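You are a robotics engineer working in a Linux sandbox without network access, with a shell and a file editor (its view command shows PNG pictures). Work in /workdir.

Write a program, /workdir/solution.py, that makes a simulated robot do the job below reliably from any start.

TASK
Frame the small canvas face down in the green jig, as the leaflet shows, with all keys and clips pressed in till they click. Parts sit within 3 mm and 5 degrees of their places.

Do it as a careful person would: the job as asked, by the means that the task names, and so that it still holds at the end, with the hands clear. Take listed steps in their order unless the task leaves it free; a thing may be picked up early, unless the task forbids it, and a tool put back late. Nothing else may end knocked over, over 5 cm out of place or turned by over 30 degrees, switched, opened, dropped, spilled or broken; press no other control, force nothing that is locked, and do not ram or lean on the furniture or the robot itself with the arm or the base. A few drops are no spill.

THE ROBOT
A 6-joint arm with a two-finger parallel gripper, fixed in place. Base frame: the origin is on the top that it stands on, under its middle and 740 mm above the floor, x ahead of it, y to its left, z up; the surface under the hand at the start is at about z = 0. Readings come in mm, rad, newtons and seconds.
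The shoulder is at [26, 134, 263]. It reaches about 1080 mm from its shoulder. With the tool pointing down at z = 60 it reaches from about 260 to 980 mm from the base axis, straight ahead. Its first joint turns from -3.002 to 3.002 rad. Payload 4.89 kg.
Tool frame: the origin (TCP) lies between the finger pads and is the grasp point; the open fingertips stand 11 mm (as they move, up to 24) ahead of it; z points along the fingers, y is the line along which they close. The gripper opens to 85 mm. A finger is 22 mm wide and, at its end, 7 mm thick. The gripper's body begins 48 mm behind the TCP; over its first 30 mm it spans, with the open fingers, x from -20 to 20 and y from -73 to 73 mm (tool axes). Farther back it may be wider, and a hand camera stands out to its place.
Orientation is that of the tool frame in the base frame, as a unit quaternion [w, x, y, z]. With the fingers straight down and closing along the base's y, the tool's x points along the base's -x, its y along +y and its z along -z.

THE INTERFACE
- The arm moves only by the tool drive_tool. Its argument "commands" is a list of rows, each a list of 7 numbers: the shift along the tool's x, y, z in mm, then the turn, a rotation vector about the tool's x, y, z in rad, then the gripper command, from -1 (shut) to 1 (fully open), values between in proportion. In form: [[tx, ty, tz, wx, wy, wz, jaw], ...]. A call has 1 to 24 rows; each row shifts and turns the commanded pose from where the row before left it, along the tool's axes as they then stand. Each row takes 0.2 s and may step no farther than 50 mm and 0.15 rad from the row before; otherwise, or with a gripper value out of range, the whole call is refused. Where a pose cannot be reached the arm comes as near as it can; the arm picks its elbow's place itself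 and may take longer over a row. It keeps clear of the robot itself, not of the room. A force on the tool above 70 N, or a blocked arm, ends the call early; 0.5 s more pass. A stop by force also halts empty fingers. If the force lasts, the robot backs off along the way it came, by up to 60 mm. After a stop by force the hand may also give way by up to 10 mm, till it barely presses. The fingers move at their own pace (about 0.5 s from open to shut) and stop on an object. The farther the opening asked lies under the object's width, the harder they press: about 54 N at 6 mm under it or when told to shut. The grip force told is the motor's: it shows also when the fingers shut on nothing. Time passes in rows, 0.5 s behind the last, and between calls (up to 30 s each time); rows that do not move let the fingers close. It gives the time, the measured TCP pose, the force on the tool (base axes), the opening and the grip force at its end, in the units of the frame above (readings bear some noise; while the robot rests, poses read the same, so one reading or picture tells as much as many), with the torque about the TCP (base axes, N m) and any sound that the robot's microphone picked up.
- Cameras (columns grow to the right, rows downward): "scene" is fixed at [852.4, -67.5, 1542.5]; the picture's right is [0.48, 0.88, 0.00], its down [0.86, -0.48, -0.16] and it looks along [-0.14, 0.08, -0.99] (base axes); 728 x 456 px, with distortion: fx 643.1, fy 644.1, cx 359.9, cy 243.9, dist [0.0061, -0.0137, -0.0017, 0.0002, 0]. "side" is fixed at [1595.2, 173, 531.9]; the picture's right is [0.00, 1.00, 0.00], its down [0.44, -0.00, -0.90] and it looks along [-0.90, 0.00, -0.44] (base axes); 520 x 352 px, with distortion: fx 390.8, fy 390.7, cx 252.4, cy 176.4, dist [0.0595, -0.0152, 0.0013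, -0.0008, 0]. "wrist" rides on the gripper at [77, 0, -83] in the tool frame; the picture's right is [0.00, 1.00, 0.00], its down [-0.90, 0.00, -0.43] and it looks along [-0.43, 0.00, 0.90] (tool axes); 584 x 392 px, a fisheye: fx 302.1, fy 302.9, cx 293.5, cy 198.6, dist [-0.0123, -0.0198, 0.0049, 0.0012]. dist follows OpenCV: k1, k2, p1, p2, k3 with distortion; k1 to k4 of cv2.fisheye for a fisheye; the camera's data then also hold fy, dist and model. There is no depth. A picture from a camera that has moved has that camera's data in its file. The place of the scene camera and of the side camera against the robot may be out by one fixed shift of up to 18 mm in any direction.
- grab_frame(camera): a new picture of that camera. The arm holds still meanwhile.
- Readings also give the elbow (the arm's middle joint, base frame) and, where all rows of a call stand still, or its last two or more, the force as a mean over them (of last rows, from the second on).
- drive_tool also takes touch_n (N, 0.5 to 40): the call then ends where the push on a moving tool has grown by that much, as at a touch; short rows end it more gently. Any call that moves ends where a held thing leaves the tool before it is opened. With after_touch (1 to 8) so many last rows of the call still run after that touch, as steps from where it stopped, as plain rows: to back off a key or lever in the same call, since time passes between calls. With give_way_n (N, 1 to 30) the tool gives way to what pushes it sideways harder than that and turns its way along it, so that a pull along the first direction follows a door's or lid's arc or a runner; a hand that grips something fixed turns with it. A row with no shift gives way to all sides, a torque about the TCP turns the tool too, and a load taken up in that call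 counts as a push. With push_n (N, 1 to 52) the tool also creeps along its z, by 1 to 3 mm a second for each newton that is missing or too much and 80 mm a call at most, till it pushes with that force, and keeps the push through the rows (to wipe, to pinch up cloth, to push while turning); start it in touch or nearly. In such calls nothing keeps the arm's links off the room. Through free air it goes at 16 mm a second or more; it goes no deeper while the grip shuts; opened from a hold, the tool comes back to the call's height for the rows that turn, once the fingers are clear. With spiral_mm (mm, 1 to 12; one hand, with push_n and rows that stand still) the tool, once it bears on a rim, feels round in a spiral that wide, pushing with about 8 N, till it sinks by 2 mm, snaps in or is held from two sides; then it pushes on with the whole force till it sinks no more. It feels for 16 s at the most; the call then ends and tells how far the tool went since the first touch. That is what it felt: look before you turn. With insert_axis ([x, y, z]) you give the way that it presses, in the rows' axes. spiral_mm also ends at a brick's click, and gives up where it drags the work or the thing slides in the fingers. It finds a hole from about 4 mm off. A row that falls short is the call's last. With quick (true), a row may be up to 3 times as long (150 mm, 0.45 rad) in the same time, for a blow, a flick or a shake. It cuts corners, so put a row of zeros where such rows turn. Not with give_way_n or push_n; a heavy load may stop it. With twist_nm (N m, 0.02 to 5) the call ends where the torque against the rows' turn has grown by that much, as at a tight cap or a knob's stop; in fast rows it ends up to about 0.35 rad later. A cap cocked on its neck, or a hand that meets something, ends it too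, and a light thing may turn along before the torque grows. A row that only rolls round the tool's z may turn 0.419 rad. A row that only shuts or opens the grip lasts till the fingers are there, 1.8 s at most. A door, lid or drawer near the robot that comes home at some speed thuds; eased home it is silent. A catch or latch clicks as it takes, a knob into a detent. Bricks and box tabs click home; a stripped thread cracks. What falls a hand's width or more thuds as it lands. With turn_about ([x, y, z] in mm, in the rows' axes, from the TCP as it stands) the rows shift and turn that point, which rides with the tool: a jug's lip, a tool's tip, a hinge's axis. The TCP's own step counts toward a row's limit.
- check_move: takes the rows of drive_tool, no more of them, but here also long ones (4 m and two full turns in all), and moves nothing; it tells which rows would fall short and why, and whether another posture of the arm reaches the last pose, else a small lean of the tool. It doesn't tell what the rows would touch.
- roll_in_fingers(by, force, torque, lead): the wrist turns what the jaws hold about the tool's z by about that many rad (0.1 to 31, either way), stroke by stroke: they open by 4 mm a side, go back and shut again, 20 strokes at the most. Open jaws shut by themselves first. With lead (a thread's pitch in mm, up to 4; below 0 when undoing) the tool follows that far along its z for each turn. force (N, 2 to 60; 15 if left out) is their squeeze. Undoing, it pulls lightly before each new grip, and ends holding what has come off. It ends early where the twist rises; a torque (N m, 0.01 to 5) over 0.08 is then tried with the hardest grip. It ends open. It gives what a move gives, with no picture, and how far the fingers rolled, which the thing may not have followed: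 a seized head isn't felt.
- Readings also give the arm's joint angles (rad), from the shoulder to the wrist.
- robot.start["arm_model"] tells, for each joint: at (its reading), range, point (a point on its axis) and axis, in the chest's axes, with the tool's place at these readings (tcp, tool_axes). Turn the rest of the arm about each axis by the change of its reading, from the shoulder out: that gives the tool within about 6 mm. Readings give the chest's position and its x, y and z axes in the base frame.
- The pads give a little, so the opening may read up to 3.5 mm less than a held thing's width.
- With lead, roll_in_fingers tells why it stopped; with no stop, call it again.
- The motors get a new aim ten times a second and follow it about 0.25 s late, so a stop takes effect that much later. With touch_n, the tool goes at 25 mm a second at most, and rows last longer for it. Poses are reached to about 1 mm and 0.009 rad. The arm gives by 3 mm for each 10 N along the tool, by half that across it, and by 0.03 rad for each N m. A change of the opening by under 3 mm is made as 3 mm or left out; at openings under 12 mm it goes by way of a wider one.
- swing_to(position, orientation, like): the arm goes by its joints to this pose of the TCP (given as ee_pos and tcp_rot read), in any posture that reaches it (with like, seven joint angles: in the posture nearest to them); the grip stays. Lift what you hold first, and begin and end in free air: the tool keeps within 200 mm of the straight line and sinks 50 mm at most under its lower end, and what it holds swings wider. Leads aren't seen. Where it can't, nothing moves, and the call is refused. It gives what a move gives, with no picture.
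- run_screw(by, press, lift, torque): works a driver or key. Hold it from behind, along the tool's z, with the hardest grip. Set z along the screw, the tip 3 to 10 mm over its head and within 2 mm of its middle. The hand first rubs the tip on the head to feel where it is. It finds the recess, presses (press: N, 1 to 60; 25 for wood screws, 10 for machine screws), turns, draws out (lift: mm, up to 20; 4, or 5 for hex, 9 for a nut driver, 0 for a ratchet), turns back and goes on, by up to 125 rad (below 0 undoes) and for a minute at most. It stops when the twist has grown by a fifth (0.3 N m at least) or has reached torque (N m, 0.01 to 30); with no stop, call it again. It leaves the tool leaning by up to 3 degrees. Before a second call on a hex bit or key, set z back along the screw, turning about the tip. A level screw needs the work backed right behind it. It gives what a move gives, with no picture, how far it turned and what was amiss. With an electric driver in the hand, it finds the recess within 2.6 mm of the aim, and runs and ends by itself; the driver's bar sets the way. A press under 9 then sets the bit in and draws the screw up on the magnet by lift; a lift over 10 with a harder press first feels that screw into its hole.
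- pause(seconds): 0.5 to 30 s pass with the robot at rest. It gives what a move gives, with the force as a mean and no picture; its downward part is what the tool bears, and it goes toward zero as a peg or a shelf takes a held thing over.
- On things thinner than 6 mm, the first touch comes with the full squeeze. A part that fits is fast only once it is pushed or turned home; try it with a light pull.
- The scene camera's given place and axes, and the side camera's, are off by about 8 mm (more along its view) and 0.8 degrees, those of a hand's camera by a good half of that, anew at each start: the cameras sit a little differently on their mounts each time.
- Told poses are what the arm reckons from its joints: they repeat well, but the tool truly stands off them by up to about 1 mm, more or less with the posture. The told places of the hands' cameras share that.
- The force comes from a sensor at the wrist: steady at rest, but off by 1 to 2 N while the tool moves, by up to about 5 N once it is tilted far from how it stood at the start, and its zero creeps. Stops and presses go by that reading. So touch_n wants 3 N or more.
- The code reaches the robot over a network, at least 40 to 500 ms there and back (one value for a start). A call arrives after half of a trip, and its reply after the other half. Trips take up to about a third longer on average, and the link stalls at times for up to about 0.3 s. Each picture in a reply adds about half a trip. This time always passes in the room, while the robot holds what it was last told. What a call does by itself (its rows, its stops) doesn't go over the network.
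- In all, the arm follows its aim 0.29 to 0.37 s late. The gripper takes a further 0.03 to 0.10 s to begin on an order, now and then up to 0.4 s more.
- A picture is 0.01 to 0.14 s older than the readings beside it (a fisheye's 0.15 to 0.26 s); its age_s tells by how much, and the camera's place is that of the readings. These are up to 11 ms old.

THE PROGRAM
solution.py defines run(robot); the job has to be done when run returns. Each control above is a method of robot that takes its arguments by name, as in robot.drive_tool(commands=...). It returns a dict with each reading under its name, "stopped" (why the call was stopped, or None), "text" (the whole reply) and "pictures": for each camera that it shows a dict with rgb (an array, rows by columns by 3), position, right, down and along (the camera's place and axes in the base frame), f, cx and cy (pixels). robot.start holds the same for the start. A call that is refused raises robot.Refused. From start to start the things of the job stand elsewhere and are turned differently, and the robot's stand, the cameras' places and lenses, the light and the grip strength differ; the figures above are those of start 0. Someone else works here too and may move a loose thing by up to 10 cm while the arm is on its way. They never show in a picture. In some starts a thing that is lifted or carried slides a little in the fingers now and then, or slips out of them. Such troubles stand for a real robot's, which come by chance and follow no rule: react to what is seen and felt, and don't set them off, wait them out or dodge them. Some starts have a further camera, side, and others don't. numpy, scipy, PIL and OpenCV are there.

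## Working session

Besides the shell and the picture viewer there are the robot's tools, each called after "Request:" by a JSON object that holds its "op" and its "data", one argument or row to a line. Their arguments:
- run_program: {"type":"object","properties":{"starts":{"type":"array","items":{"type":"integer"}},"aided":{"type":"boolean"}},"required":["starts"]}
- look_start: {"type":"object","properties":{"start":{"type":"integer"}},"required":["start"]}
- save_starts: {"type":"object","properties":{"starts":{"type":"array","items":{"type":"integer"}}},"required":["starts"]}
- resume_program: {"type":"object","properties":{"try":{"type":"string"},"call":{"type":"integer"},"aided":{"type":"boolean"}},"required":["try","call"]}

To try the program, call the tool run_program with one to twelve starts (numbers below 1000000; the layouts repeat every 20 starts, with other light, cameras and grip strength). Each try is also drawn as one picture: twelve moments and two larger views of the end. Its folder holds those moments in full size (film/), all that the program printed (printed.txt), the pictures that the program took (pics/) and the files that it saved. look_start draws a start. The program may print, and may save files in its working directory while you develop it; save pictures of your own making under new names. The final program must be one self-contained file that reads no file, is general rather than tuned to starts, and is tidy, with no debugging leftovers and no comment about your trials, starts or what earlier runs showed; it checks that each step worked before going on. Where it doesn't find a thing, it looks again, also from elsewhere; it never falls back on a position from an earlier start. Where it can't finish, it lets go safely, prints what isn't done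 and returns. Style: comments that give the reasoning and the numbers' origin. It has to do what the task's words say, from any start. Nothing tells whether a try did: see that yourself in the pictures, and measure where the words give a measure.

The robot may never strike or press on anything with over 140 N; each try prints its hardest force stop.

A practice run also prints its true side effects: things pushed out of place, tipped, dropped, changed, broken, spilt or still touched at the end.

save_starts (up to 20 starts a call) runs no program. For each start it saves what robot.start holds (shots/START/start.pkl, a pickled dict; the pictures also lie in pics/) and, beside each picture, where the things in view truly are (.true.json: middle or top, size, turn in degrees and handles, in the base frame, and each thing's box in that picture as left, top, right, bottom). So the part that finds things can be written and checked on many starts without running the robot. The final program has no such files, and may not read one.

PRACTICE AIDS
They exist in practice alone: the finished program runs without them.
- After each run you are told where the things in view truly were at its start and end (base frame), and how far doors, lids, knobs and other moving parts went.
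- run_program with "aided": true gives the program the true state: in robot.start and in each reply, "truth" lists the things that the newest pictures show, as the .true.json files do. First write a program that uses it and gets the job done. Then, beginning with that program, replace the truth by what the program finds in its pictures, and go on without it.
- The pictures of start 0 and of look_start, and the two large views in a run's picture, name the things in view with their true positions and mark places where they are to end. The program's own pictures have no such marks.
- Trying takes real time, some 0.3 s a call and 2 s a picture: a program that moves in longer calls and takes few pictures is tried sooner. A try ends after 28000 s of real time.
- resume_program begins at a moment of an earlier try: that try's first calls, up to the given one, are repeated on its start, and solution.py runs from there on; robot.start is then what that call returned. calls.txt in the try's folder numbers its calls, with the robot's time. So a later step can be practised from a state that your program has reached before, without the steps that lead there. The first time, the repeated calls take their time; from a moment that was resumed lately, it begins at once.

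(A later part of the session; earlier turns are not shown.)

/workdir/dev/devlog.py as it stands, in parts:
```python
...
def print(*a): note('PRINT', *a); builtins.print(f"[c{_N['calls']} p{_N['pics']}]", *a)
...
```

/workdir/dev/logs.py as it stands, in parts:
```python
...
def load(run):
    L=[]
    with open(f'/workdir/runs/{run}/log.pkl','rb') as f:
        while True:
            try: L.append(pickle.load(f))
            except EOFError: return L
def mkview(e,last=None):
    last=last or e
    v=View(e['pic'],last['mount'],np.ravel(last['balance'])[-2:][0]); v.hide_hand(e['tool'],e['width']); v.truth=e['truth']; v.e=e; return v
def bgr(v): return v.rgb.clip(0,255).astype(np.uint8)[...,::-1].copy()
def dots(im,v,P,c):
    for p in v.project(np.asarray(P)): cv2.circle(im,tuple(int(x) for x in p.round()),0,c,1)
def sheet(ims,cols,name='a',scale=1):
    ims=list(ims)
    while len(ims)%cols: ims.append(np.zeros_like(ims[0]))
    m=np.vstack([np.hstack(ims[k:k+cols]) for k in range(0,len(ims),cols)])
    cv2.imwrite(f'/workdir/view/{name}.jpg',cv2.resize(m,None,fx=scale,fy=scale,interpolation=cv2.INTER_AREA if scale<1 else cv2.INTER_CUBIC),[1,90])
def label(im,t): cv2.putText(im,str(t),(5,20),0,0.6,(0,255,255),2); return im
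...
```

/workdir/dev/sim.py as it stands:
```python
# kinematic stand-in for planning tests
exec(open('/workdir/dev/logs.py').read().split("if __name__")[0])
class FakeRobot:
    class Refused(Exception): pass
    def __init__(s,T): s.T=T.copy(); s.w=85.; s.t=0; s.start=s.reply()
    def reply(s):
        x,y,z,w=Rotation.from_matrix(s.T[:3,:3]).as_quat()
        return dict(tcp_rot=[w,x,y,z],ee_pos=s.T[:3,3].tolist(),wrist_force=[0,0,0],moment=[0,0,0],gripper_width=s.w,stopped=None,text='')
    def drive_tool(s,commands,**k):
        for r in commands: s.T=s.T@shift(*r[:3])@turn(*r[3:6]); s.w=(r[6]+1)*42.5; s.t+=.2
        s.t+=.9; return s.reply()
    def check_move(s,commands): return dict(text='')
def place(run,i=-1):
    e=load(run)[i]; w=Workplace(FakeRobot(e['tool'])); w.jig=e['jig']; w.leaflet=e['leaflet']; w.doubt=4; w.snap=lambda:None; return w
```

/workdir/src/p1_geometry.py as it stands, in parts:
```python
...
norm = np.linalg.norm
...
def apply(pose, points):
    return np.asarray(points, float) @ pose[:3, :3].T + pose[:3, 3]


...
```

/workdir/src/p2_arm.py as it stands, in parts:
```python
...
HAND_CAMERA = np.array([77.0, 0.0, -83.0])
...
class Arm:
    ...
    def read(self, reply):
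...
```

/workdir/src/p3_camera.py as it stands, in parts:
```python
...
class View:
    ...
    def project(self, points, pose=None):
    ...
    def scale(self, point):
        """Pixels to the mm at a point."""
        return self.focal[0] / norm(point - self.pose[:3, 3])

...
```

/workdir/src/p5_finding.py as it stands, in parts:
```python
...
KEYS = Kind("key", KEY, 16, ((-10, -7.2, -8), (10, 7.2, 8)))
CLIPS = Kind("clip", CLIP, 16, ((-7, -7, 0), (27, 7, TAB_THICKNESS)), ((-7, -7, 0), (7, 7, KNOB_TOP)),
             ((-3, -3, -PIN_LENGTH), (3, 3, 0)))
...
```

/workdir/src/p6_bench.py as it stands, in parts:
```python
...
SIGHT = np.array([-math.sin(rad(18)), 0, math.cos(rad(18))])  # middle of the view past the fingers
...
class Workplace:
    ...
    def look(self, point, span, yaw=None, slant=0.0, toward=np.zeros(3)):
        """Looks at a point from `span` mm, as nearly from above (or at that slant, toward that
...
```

```bash
cd /workdir; export OMP_NUM_THREADS=1; cat > dev/crops.py <<'EOF'
# python3 dev/crops.py RUN "[idx]" [name]: crops round true small parts (or listed things) nearest the view's middle
exec(open('dev/sim.py').read())
L=load(sys.argv[1]); ims=[]
for i in eval(sys.argv[2]):
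    e=L[i]; v=mkview(e); im=bgr(v)
    P=np.array(eval(sys.argv[3]),float) if len(sys.argv)>3 else min((np.array(t['centre']) for t in e['truth'] if t['name'] in('canvas clip','dovetail key')),key=lambda p:norm(v.project(p)-v.project(apply(e['tool'],HAND_CAMERA+175*SIGHT))))
    nxt=L[min(i+1,len(L)-1)]['things']
    for n,pose,pl,m in nxt:
        if n in('clip','key') and not pl:
            k=CLIPS if n=='clip' else KEYS
            if norm(pose[:3,3]-P)<50: dots(im,v,apply(pose,k.look.corners)[::2],(255,0,255))
    n=int(2*45*v.scale(P)); ims.append(label(cv2.resize(cv2.getRectSubPix(im,(n,n),tuple(map(float,v.project(P)))),(250,250),interpolation=cv2.INTER_CUBIC),f"{i} {e['by'][:14]}"))
    print(i,e['by'][:40],[(t['centre'],t['yaw'],t['tilt']) for t in e['truth'] or [] if norm(t['centre']-P)<25 and t['name'] in('canvas clip','dovetail key')],[(n,apply(p,(CLIPS if n=='clip' else KEYS).middle).round().tolist(),p[2,:3].round(1).tolist(),round(m,2)) for n,p,pl,m in nxt if n in('clip','key') and not pl and norm(p[:3,3]-P)<50])
sheet(ims,6)
EOF
python3 dev/crops.py 019_start7 "[73,74,85,86,87,88]" "(173,744,17)"; cp view/a.jpg /tmp/a1.jpg;  python3 dev/crops.py 019_start12 "[109,110,111,112,113,114,115,116,117,118,119,120]" "(300,275,44)"; python3 -c "
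import cv2,numpy as np
cv2.imwrite('view/a.jpg',np.vstack([cv2.imread('/tmp/a1.jpg'),cv2.imread('view/a.jpg')]))"; grep -v "> check" runs/019_start12/trace.txt | cut -c1-150 | awk '$1>=968 && $1<=1065' | grep -v fit_freely
```

```text
73 look<inspect<fetch<fill<next_part<persis [([173.0, 744.0, 17.0], 74.0, 5)] [('clip', [174.0, 744.0, 24.0], [-0.4, 0.0, 0.9], np.float64(0.78))]
74 look<size_up<inspect<fetch<fill<next_par [([173.0, 744.0, 17.0], 74.0, 5)] [('clip', [174.0, 744.0, 24.0], [-0.4, 0.0, 0.9], np.float64(0.71))]
85 look<survey<search<fetch<fill<next_part< [([173.0, 744.0, 17.0], 74.0, 5)] [('clip', [174.0, 744.0, 24.0], [-0.4, 0.0, 0.9], np.float64(0.71))]
86 look<survey<search<fetch<fill<next_part< [([173.0, 744.0, 17.0], 74.0, 5)] [('clip', [177.0, 742.0, 8.0], [-0.4, 0.0, 0.9], np.float64(0.75))]
87 look<inspect<fetch<fill<next_part<persis [([173.0, 744.0, 17.0], 74.0, 5)] []
88 look<search_near<inspect<fetch<fill<next [([173.0, 744.0, 17.0], 74.0, 5)] []
109 look<search_near<recover<persist<assembl [([289.0, 279.0, 47.0], 145.0, 180)] [('clip', [290.0, 278.0, 47.0], [0.0, 0.0, 1.0], np.float64(0.95))]
110 look<inspect<fetch<fill<next_part<persis [([289.0, 279.0, 47.0], 145.0, 180)] [('clip', [289.0, 279.0, 44.0], [-0.4, 0.0, 0.9], np.float64(0.93))]
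111 take<fetch<fill<next_part<persist<assemb [([289.0, 279.0, 47.0], 145.0, 180)] [('clip', [289.0, 279.0, 44.0], [-0.4, 0.0, 0.9], np.float64(0.93))]
112 look<inspect<fetch<fill<next_part<persis [([288.0, 276.0, 47.0], 145.0, 180)] [('clip', [287.0, 276.0, 44.0], [-0.4, 0.0, 0.9], np.float64(0.94))]
113 look<size_up<inspect<fetch<fill<next_par [([288.0, 276.0, 47.0], 145.0, 180)] [('clip', [288.0, 276.0, 48.0], [-0.1, -0.1, 1.0], np.float64(0.8))]
114 take<fetch<fill<next_part<persist<assemb [([288.0, 276.0, 47.0], 145.0, 180)] [('clip', [288.0, 276.0, 48.0], [-0.1, -0.1, 1.0], np.float64(0.8))]
115 look<survey<search<fetch<fill<next_part< [([287.0, 276.0, 47.0], 145.0, 180)] [('clip', [288.0, 276.0, 48.0], [-0.1, -0.1, 1.0], np.float64(0.8))]
116 look<survey<search<fetch<fill<next_part< [([287.0, 276.0, 47.0], 145.0, 180)] [('clip', [288.0, 276.0, 48.0], [-0.1, -0.1, 1.0], np.float64(0.8))]
117 look<survey<search<fetch<fill<next_part< [([287.0, 276.0, 47.0], 145.0, 180)] [('clip', [288.0, 276.0, 48.0], [-0.1, -0.1, 1.0], np.float64(0.8))]
118 look<survey<search<fetch<fill<next_part< [([287.0, 276.0, 47.0], 145.0, 180)] [('clip', [288.0, 276.0, 48.0], [-0.1, -0.1, 1.0], np.float64(0.8))]
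119 look<inspect<fetch<fill<next_part<persis [([287.0, 276.0, 47.0], 145.0, 180)] [('clip', [288.0, 276.0, 48.0], [-0.1, -0.1, 1.0], np.float64(0.8))]
120 look<search_near<inspect<fetch<fill<next [([287.0, 276.0, 47.0], 145.0, 180)] [('clip', [288.0, 276.0, 48.0], [-0.1, -0.1, 1.0], np.float64(0.8))]
 968   1258 p109     >  stopped in row 3: the held thing left the tool; the commanded pose is now t [364.9 266.5  70.5] [2.9 3.8 3.1]
 968   1258 p109 PRINT trying again: a clip has slipped in the fingers
 968   1258 p109 recover a clip
 969   1260 p109  search_near 
 974   1264 p110 fill <seat clip [-136.   -0.]>
 978   1270 p111  take <clip [-121.   56.   44.] m0.93 f0> <g o26 w1.36>
 983   1276 p112    fit take 0.61 [ 0.1 -0.   0.1  2.1  0.  -5.1]
 983   1276 p112    fit take 0.75 [-0.1  0.1 -0.  -1.4  0.   3.4]
 983   1276 p112   close_on <clip [-121.   56.   44.] m0.93 f0> <g o26 w1.36>
 993   1289 p112 PRINT trying again: the jaws did not close on a clip as they should
 993   1289 p112 recover the ja
 993   1289 p112 fill <seat clip [-136.   -0.]>
1001   1297 p114  take <clip [-124.   57.   48.] m0.80 f1> <g o26 w1.32>
1005   1303 p115    fit take 0.71 [ 0.2  0.8  0.1  0.2  0.2 -3.8]
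1005   1303 p115    fit take 0.79 [-0.2 -0.4 -0.  -0.1 -0.1  2.5]
1005   1303 p115   close_on <clip [-123.   58.   48.] m0.80 f1> <g o26 w1.32>
1013   1312 p115 PRINT trying again: the jaws did not close on a clip as they should
1013   1312 p115 recover the ja
1013   1312 p115 fill <seat clip [-136.   -0.]>
1034   1338 p120  search_near 
1038   1342 p121 PRINT trying again: a clip was not where it had been
1038   1342 p121 recover a clip
1038   1342 p121 fill <seat clip [-136.   -0.]>
1058   1366 p126  search_near 
1062   1370 p127 PRINT trying again: a clip was not where it had been
1062   1370 p127 recover a clip
1062   1370 p127 fill <seat clip [-136.   -0.]>
```

View /workdir/view/a.jpg

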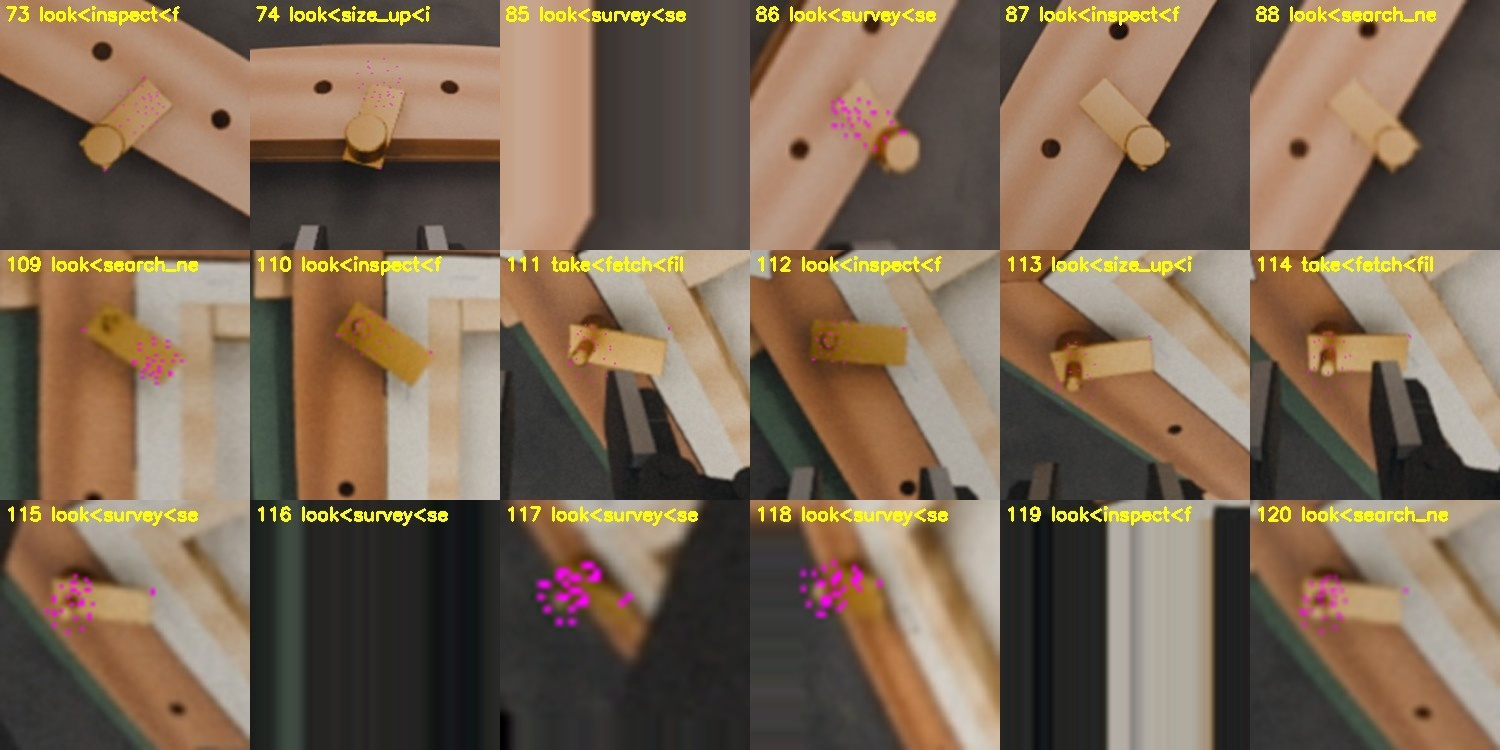

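```bash
cd /workdir; wc -l src/*; cat src/p1_geometry* src/p2_arm*
```

```text
   105 src/p1_geometry.py
   222 src/p2_arm.py
   171 src/p3_camera.py
   240 src/p4_parts.py
   230 src/p5_finding.py
   330 src/p6_bench.py
   108 src/p7_grasps.py
   405 src/p8_handling.py
   386 src/p9_job.py
  2197 total
import math
from collections import namedtuple
from functools import lru_cache

import cv2
import numpy as np
from scipy.ndimage import map_coordinates
from scipy.spatial.transform import Rotation

rad = math.radians
inv = np.linalg.inv
norm = np.linalg.norm
X, Y, Z = np.eye(3)
UP = Z


class Failed(Exception):
    """A step did not work; the part is looked for anew and the step is tried again."""


# ----------------------------------------------------------------------------------------
# Poses: 4 x 4 matrices, in mm and rad
# ----------------------------------------------------------------------------------------

def shift(x=0.0, y=0.0, z=0.0):
    pose = np.eye(4)
    pose[:3, 3] = x, y, z
    return pose


def turn(x=0.0, y=0.0, z=0.0):
    pose = np.eye(4)
    pose[:3, :3] = cv2.Rodrigues(np.array([x, y, z], float))[0]
    return pose


def level(point, yaw):
    return shift(*point) @ turn(z=yaw)


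def moved(pose, point):
    """The same attitude at another point."""
    return shift(*(point - pose[:3, 3])) @ pose


def raised(pose, height):
    return shift(z=height) @ pose


def apply(pose, points):
    return np.asarray(points, float) @ pose[:3, :3].T + pose[:3, 3]


def yaw_of(pose):
    return math.atan2(pose[1, 0], pose[0, 0])


def turn_between(a, b):
    """Rotation vector, in base axes, that takes attitude a to attitude b."""
    return Rotation.from_matrix(b[:3, :3] @ a[:3, :3].T).as_rotvec()


def righted(pose, up):
    """The nearest attitude in which this direction of the pose's own axes points up."""
    attitude = np.eye(4)
    attitude[:3, :3] = Rotation.align_vectors([UP], [pose[:3, :3] @ up])[0].as_matrix() @ pose[:3, :3]
    return attitude


def distance(a, b):
    return norm(a[:3, 3] - b[:3, 3])


def lattice(*axes):
    return np.stack(np.meshgrid(*axes, indexing="ij"), -1).reshape(-1, len(axes)).astype(float)


def line(a, b, step=45.0, angle=0.13):
    """Poses after a, up to b; the defaults keep under the drive's 50 mm and 0.15 rad a row."""
    twist = turn_between(a, b)
    count = max(1, math.ceil(distance(a, b) / step), math.ceil(norm(twist) / angle))
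    return np.array([moved(turn(*t * twist) @ a, a[:3, 3] + t * (b[:3, 3] - a[:3, 3]))
                     for t in np.arange(1, count + 1) / count])


class Box:
    """Something the hand must keep clear of."""

    def __init__(self, pose, low, high, margin=0.0):
        self.pose = pose @ shift(*np.add(low, high) / 2)
        self.half = np.subtract(high, low) / 2
        self.margin = margin
        self.extent = np.abs(self.pose[:3, :3]) @ self.half + margin  # along the base axes

    def gap(self, points):
        """Signed distance of points from the box."""
        d = np.abs((points - self.pose[:3, 3]) @ self.pose[:3, :3]) - self.half
        outside = np.maximum(d, 0)
        return np.sqrt(np.einsum("...i,...i", outside, outside)) + np.minimum(d.max(-1), 0) - self.margin

    def points(self, spacing):
        axes = [np.linspace(-h, h, 1 + math.ceil(2 * h / spacing)) for h in self.half]
        return apply(self.pose, lattice(*axes))


# ----------------------------------------------------------------------------------------
# The arm: where its links go for a tool pose, and driving it
# ----------------------------------------------------------------------------------------

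# Link lengths and joint ranges as robot.start["arm_model"] tells them; the ranges are
# taken in by about 0.1 rad, the elbow's by more, as a stretched arm follows badly, and the
# first joint's ends where the shoulder would meet the robot's mast.
SHOULDER = np.array([60.0, 0.0, 263.0])
UPPER_ARM, FOREARM, SIDE_OFFSET, WRIST_LINK, TOOL_LENGTH = 425.0, 392.0, 134.0, 100.0, 242.0
JOINT_LOW = np.array([-1.85, -1.55, 0.22, -1.05, 0.25, -2.85])
JOINT_HIGH = np.array([2.85, 1.85, 2.73, 4.65, 2.89, 2.85])
SHOULDER_OFFSET, SHOULDER_RADIUS, LINK_MARGIN = 138.0, 80.0, 3.0
WRIST_BALLS = 13  # the last so many of the links' balls
BASE_PLATE = Box(np.eye(4), (-152, -152, 80), (152, 152, 102))  # it overhangs the bench
HAND_CAMERA = np.array([77.0, 0.0, -83.0])
FINGERS_DOWN = turn(y=math.pi)
GIVE = 0.3  # mm a newton, along the tool


def finger_reach(opening):
    """How far the fingertips stand ahead of the TCP; the linkage swings them on an arc."""
    return float(np.interp(opening, [20, 30, 40, 55, 70, 85], [24, 23.3, 22.4, 20.1, 16.3, 11]))


def hand_pose(point, yaw, lean=0.0):
    """Fingers down with the camera looking along yaw; lean tips the fingers that way."""
    return level(point, yaw) @ FINGERS_DOWN @ turn(y=-lean)


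def posture(poses):
    """Joint angles (NaN out of reach), and balls [centre, radius] that fill the links."""
    x, y, z, tcp = (poses[:, :3, k] for k in range(4))
    wrist = tcp - TOOL_LENGTH * z
    to = wrist - SHOULDER
    with np.errstate(invalid="ignore"):
        swing = np.arctan2(to[:, 1], to[:, 0]) - np.arcsin(SIDE_OFFSET / norm(to[:, :2], axis=1))
        ahead = np.stack([np.cos(swing), np.sin(swing), 0 * swing], 1)
        left = np.cross(UP, ahead)
        link = np.cross(z, left)
        link /= norm(link, axis=1, keepdims=True)
        knuckle = wrist - WRIST_LINK * link
        r, h = np.sum((knuckle - SHOULDER) * ahead, 1), knuckle[:, 2] - SHOULDER[2]
        bend = np.arccos((r * r + h * h - UPPER_ARM ** 2 - FOREARM ** 2) / (2 * UPPER_ARM * FOREARM))
        lift = np.arctan2(r, h) - np.arctan2(FOREARM * np.sin(bend), UPPER_ARM + FOREARM * np.cos(bend))
        joints = np.stack([swing, lift, bend, lift + bend + np.arctan2(link[:, 2], np.sum(link * ahead, 1)),
                           np.arccos(np.sum(z * left, 1)),
                           np.arctan2(np.sum(y * link, 1), -np.sum(x * link, 1))], 1)
    upper = UPPER_ARM * (ahead * np.sin(lift)[:, None] + UP * np.cos(lift)[:, None])
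    root, elbow = SHOULDER + SHOULDER_OFFSET * left, SHOULDER + upper
    # Housings and tubes as measured on the arm: ends, radius, number of balls.
    tubes = [(root - 80 * left, root - 40 * left, 62, 2), (root, root + upper, SHOULDER_RADIUS, 15),
             (elbow, elbow + 100 * left, 65, 3), (elbow, knuckle - 127 * left, 60, 10),
             (knuckle - 140 * left, knuckle, 50, 5), (knuckle, wrist + 10 * link, 50, 4),
             (wrist - 20 * z, tcp - 150 * z, 44, 4)]
    centres = np.concatenate([a[:, None] + np.linspace(0, 1, n)[:, None] * (b - a)[:, None]
                              for a, b, _, n in tubes], 1)
    return joints, centres, np.concatenate([[radius] * n for _, _, radius, n in tubes])


def tool_poses(joints):
    """The reverse of posture."""
    swing, lift, bend, pitch, side, roll = joints.T[..., None]
    ahead = np.cos(swing) * X + np.sin(swing) * Y
    left = np.cross(UP, ahead)
    link = ahead * np.cos(pitch - lift - bend) + UP * np.sin(pitch - lift - bend)
    z = np.cos(side) * left + np.sin(side) * np.cross(left, link)
    x = -np.cos(roll) * link - np.sin(roll) * np.cross(z, link)
    tcp = SHOULDER + SIDE_OFFSET * left + WRIST_LINK * link + TOOL_LENGTH * z
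    for length, angle in ((UPPER_ARM, lift), (FOREARM, lift + bend)):
        tcp = tcp + length * (ahead * np.sin(angle) + UP * np.cos(angle))
    poses = np.tile(np.eye(4), (len(joints), 1, 1))
    poses[:, :3] = np.stack([x, np.cross(z, x), z, tcp], -1)
    return poses


def glide(a, b, hanging, step, angle):
    """Rows from a to b by the joints, which sends the wrist round the way that its range
    allows. The lowest of the `hanging` points (tool frame) goes from height to height evenly."""
    ends = posture(np.array([a, b]))[0]
    heights = [apply(pose, hanging)[:, 2].min() for pose in (a, b)]

    def poses(t):
        way = tool_poses(ends[0] + t[:, None] * (ends[1] - ends[0]))
        way[:, 2, 3] = np.interp(t, [0, 1], heights) - (way[:, 2, :3] @ hanging.T).min(1)
        return way

    t = np.linspace(0, 1, 41)
    steps = inv(poses(t[:-1])) @ poses(t[1:])
    turns = Rotation.from_matrix(steps[:, :3, :3]).magnitude()
    rows = np.r_[0, np.cumsum(np.maximum(norm(steps[:, :3, 3], axis=1) / step, turns / angle) + 1e-6)]
    return poses(np.interp(np.linspace(0, rows[-1], math.ceil(rows[-1]) + 1)[1:], rows, t))


def in_range(joints):
    """Swung to the left, the elbow may not go back: the robot's mast stands there."""
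    at_mast = (joints[:, 0] > 0.42) & (joints[:, 1] < np.interp(joints[:, 0], [0.9, 1.5], [-0.22, -0.08]))
    return np.all((joints > JOINT_LOW) & (joints < JOINT_HIGH), 1) & ~at_mast


def clear_of_itself(links, centres, radii):
    """check_move wants wrist and hand, given as balls, 95 mm off the upper arm's axis and
    30 mm off the base plate."""
    root, along = links[:, 2, None], (links[:, 16] - links[:, 2])[:, None] / UPPER_ARM
    to = centres - root
    off = norm(to - along * np.sum(to * along, -1, keepdims=True).clip(0, UPPER_ARM), axis=-1)
    return np.all((off - radii > 95) & (BASE_PLATE.gap(centres) - radii > 30), 1)


def finger_points(opening):
    """Points on both fingers: 22 mm wide, 7 thick at the end and 13 from 5 mm behind it."""
    tip = finger_reach(opening)
    section = [(0, 0), (7, 0), (13, 6), (0, 10), (13, 16), (0, 24), (14, 28), (0, 37), (18, 40)]
    return np.array([(x, side * (opening / 2 + out), tip - back) for side in (-1, 1)
                     for x in (-11, -4, 4, 11) for out, back in section])


def hand_balls(opening):
    """Fingers, linkage, body and camera as balls [centre, radius] in the tool frame."""
    knuckle = 38 + 0.2 * opening
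    balls = [(0, side * y, z, r) for side in (-1, 1) for y, z, r in
             ((opening / 2 + 12, finger_reach(opening) - 50, 15), (knuckle, -55, 20), (knuckle - 5, -80, 20))]
    balls += [(0, 0, -65, 24), (0, 0, -100, 38), (0, 0, -130, 40), (-36, 0, -130, 18),
              (45, 0, -110, 25), (82, 0, -98, 30)]
    return np.vstack([np.c_[finger_points(opening), np.zeros(72)], balls])


class Arm:
    """Drives the tool through absolute poses. Rows are steps from the last commanded pose,
    so that pose is kept track of in `aim`."""

    def __init__(self, robot):
        self.robot = robot
        self.clicks = 0
        self.read(robot.start)
        self.aim = self.pose
        self.opening = min(self.width, 85.0)

    def read(self, reply):
        w, x, y, z = reply["tcp_rot"]
        self.pose = shift(*reply["ee_pos"])
        self.pose[:3, :3] = Rotation.from_quat([x, y, z, w]).as_matrix()
        self.force = np.array(reply.get("mean force", reply["wrist_force"]), float)
        self.moment = np.array(reply["moment"], float)
        self.width = reply["gripper_width"]
        self.clicks += any(word in str(reply.get("heard")) for word in ("snap", "click"))
        self.stopped = reply["stopped"] or ""

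    def rows(self, poses):
        steps = inv(np.concatenate([self.aim[None], poses[:-1]])) @ poses
        turns = Rotation.from_matrix(steps[:, :3, :3]).as_rotvec()
        return np.c_[steps[:, :3, 3], turns, np.full(len(poses), self.opening / 42.5 - 1)].tolist()

    def drive(self, poses, **guard):
        try:
            self.read(self.robot.drive_tool(commands=self.rows(np.asarray(poses)), **guard))
        except self.robot.Refused as refusal:
            raise Failed(f"a move was refused: {refusal}") from None

    def follow(self, poses, **guard):
        """Drives through the poses. True if a touch that was asked for ended the move."""
        for chunk in np.array_split(np.asarray(poses), math.ceil(len(poses) / 24)):
            self.drive(chunk, **guard)
            self.aim = chunk[-1]
            if "as much as was asked" in self.stopped:
                # A touch leaves the attitude as it was commanded on the way.
                nearest = chunk[norm(chunk[:, :3, 3] - self.pose[:3, 3], axis=1).argmin()]
                self.aim = moved(nearest, self.pose[:3, 3])
                return True
            # Beyond the arm's give, a miss means that a row fell short.
            short = (distance(self.aim, self.pose) > 8 + GIVE * norm(self.force)
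                     or norm(turn_between(self.aim, self.pose)) > 0.06)
            if self.stopped or short:
                self.aim = self.pose
                raise Failed(self.stopped.split(".")[0] or "the arm fell short")
        return False

    def move(self, pose, step=45.0, angle=0.13, **guard):
        return self.follow(line(self.aim, pose, step, angle), **guard)

    def nudge(self, offset, step=45.0, **guard):
        return self.move(shift(*offset) @ self.aim, step, **guard)

    def rest(self, rows=2):
        self.follow([self.aim] * rows)

    def rezero(self):
        """In free air the readings show where the commanded pose is, to the joints' play."""
        if distance(self.aim, self.pose) > 1.2:
            self.aim = moved(self.aim, self.pose[:3, 3])
        if norm(turn_between(self.aim, self.pose)) > 0.01:
            self.aim = moved(self.pose, self.aim[:3, 3])

    def settle(self, pose, tolerance=0.3, step=10.0):
        """Closes the loop on the readings: a single move only gets within about 1 mm."""
        for gain in (1.0, 0.8, 0.8, 0.8, 0.8):
            miss, twist = pose[:3, 3] - self.pose[:3, 3], turn_between(self.pose, pose)
            if norm(miss) < tolerance and norm(twist) < 0.005:
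                return
            self.move(moved(turn(*gain * twist) @ self.aim, self.aim[:3, 3] + gain * miss), step, 0.06)

    def grip(self, opening):
        if opening != self.opening:
            self.opening = float(opening)
            self.follow([self.aim])

    def push(self, force, spiral=None):
        """Presses straight down with a force; with a spiral it feels round for a hole first."""
        down = -self.aim[2, :3]
        feel = {"spiral_mm": spiral, "insert_axis": down.tolist()} if spiral else {}
        self.drive([self.aim] * 3, push_n=force, **feel)
        # Unless the call was stopped, the command lies deeper than the tool by the arm's give.
        self.aim = self.pose if self.stopped else moved(self.aim, self.pose[:3, 3] - GIVE * self.force[2] * UP)

    def can_follow(self, poses):
        """Asks the robot whether its own body is in the way."""
        few = np.asarray(poses)[np.unique(np.linspace(0, len(poses) - 1, 24).round().astype(int))]
        try:
            return "short" not in self.robot.check_move(commands=self.rows(few))["text"]
        except self.robot.Refused:
            return False
```

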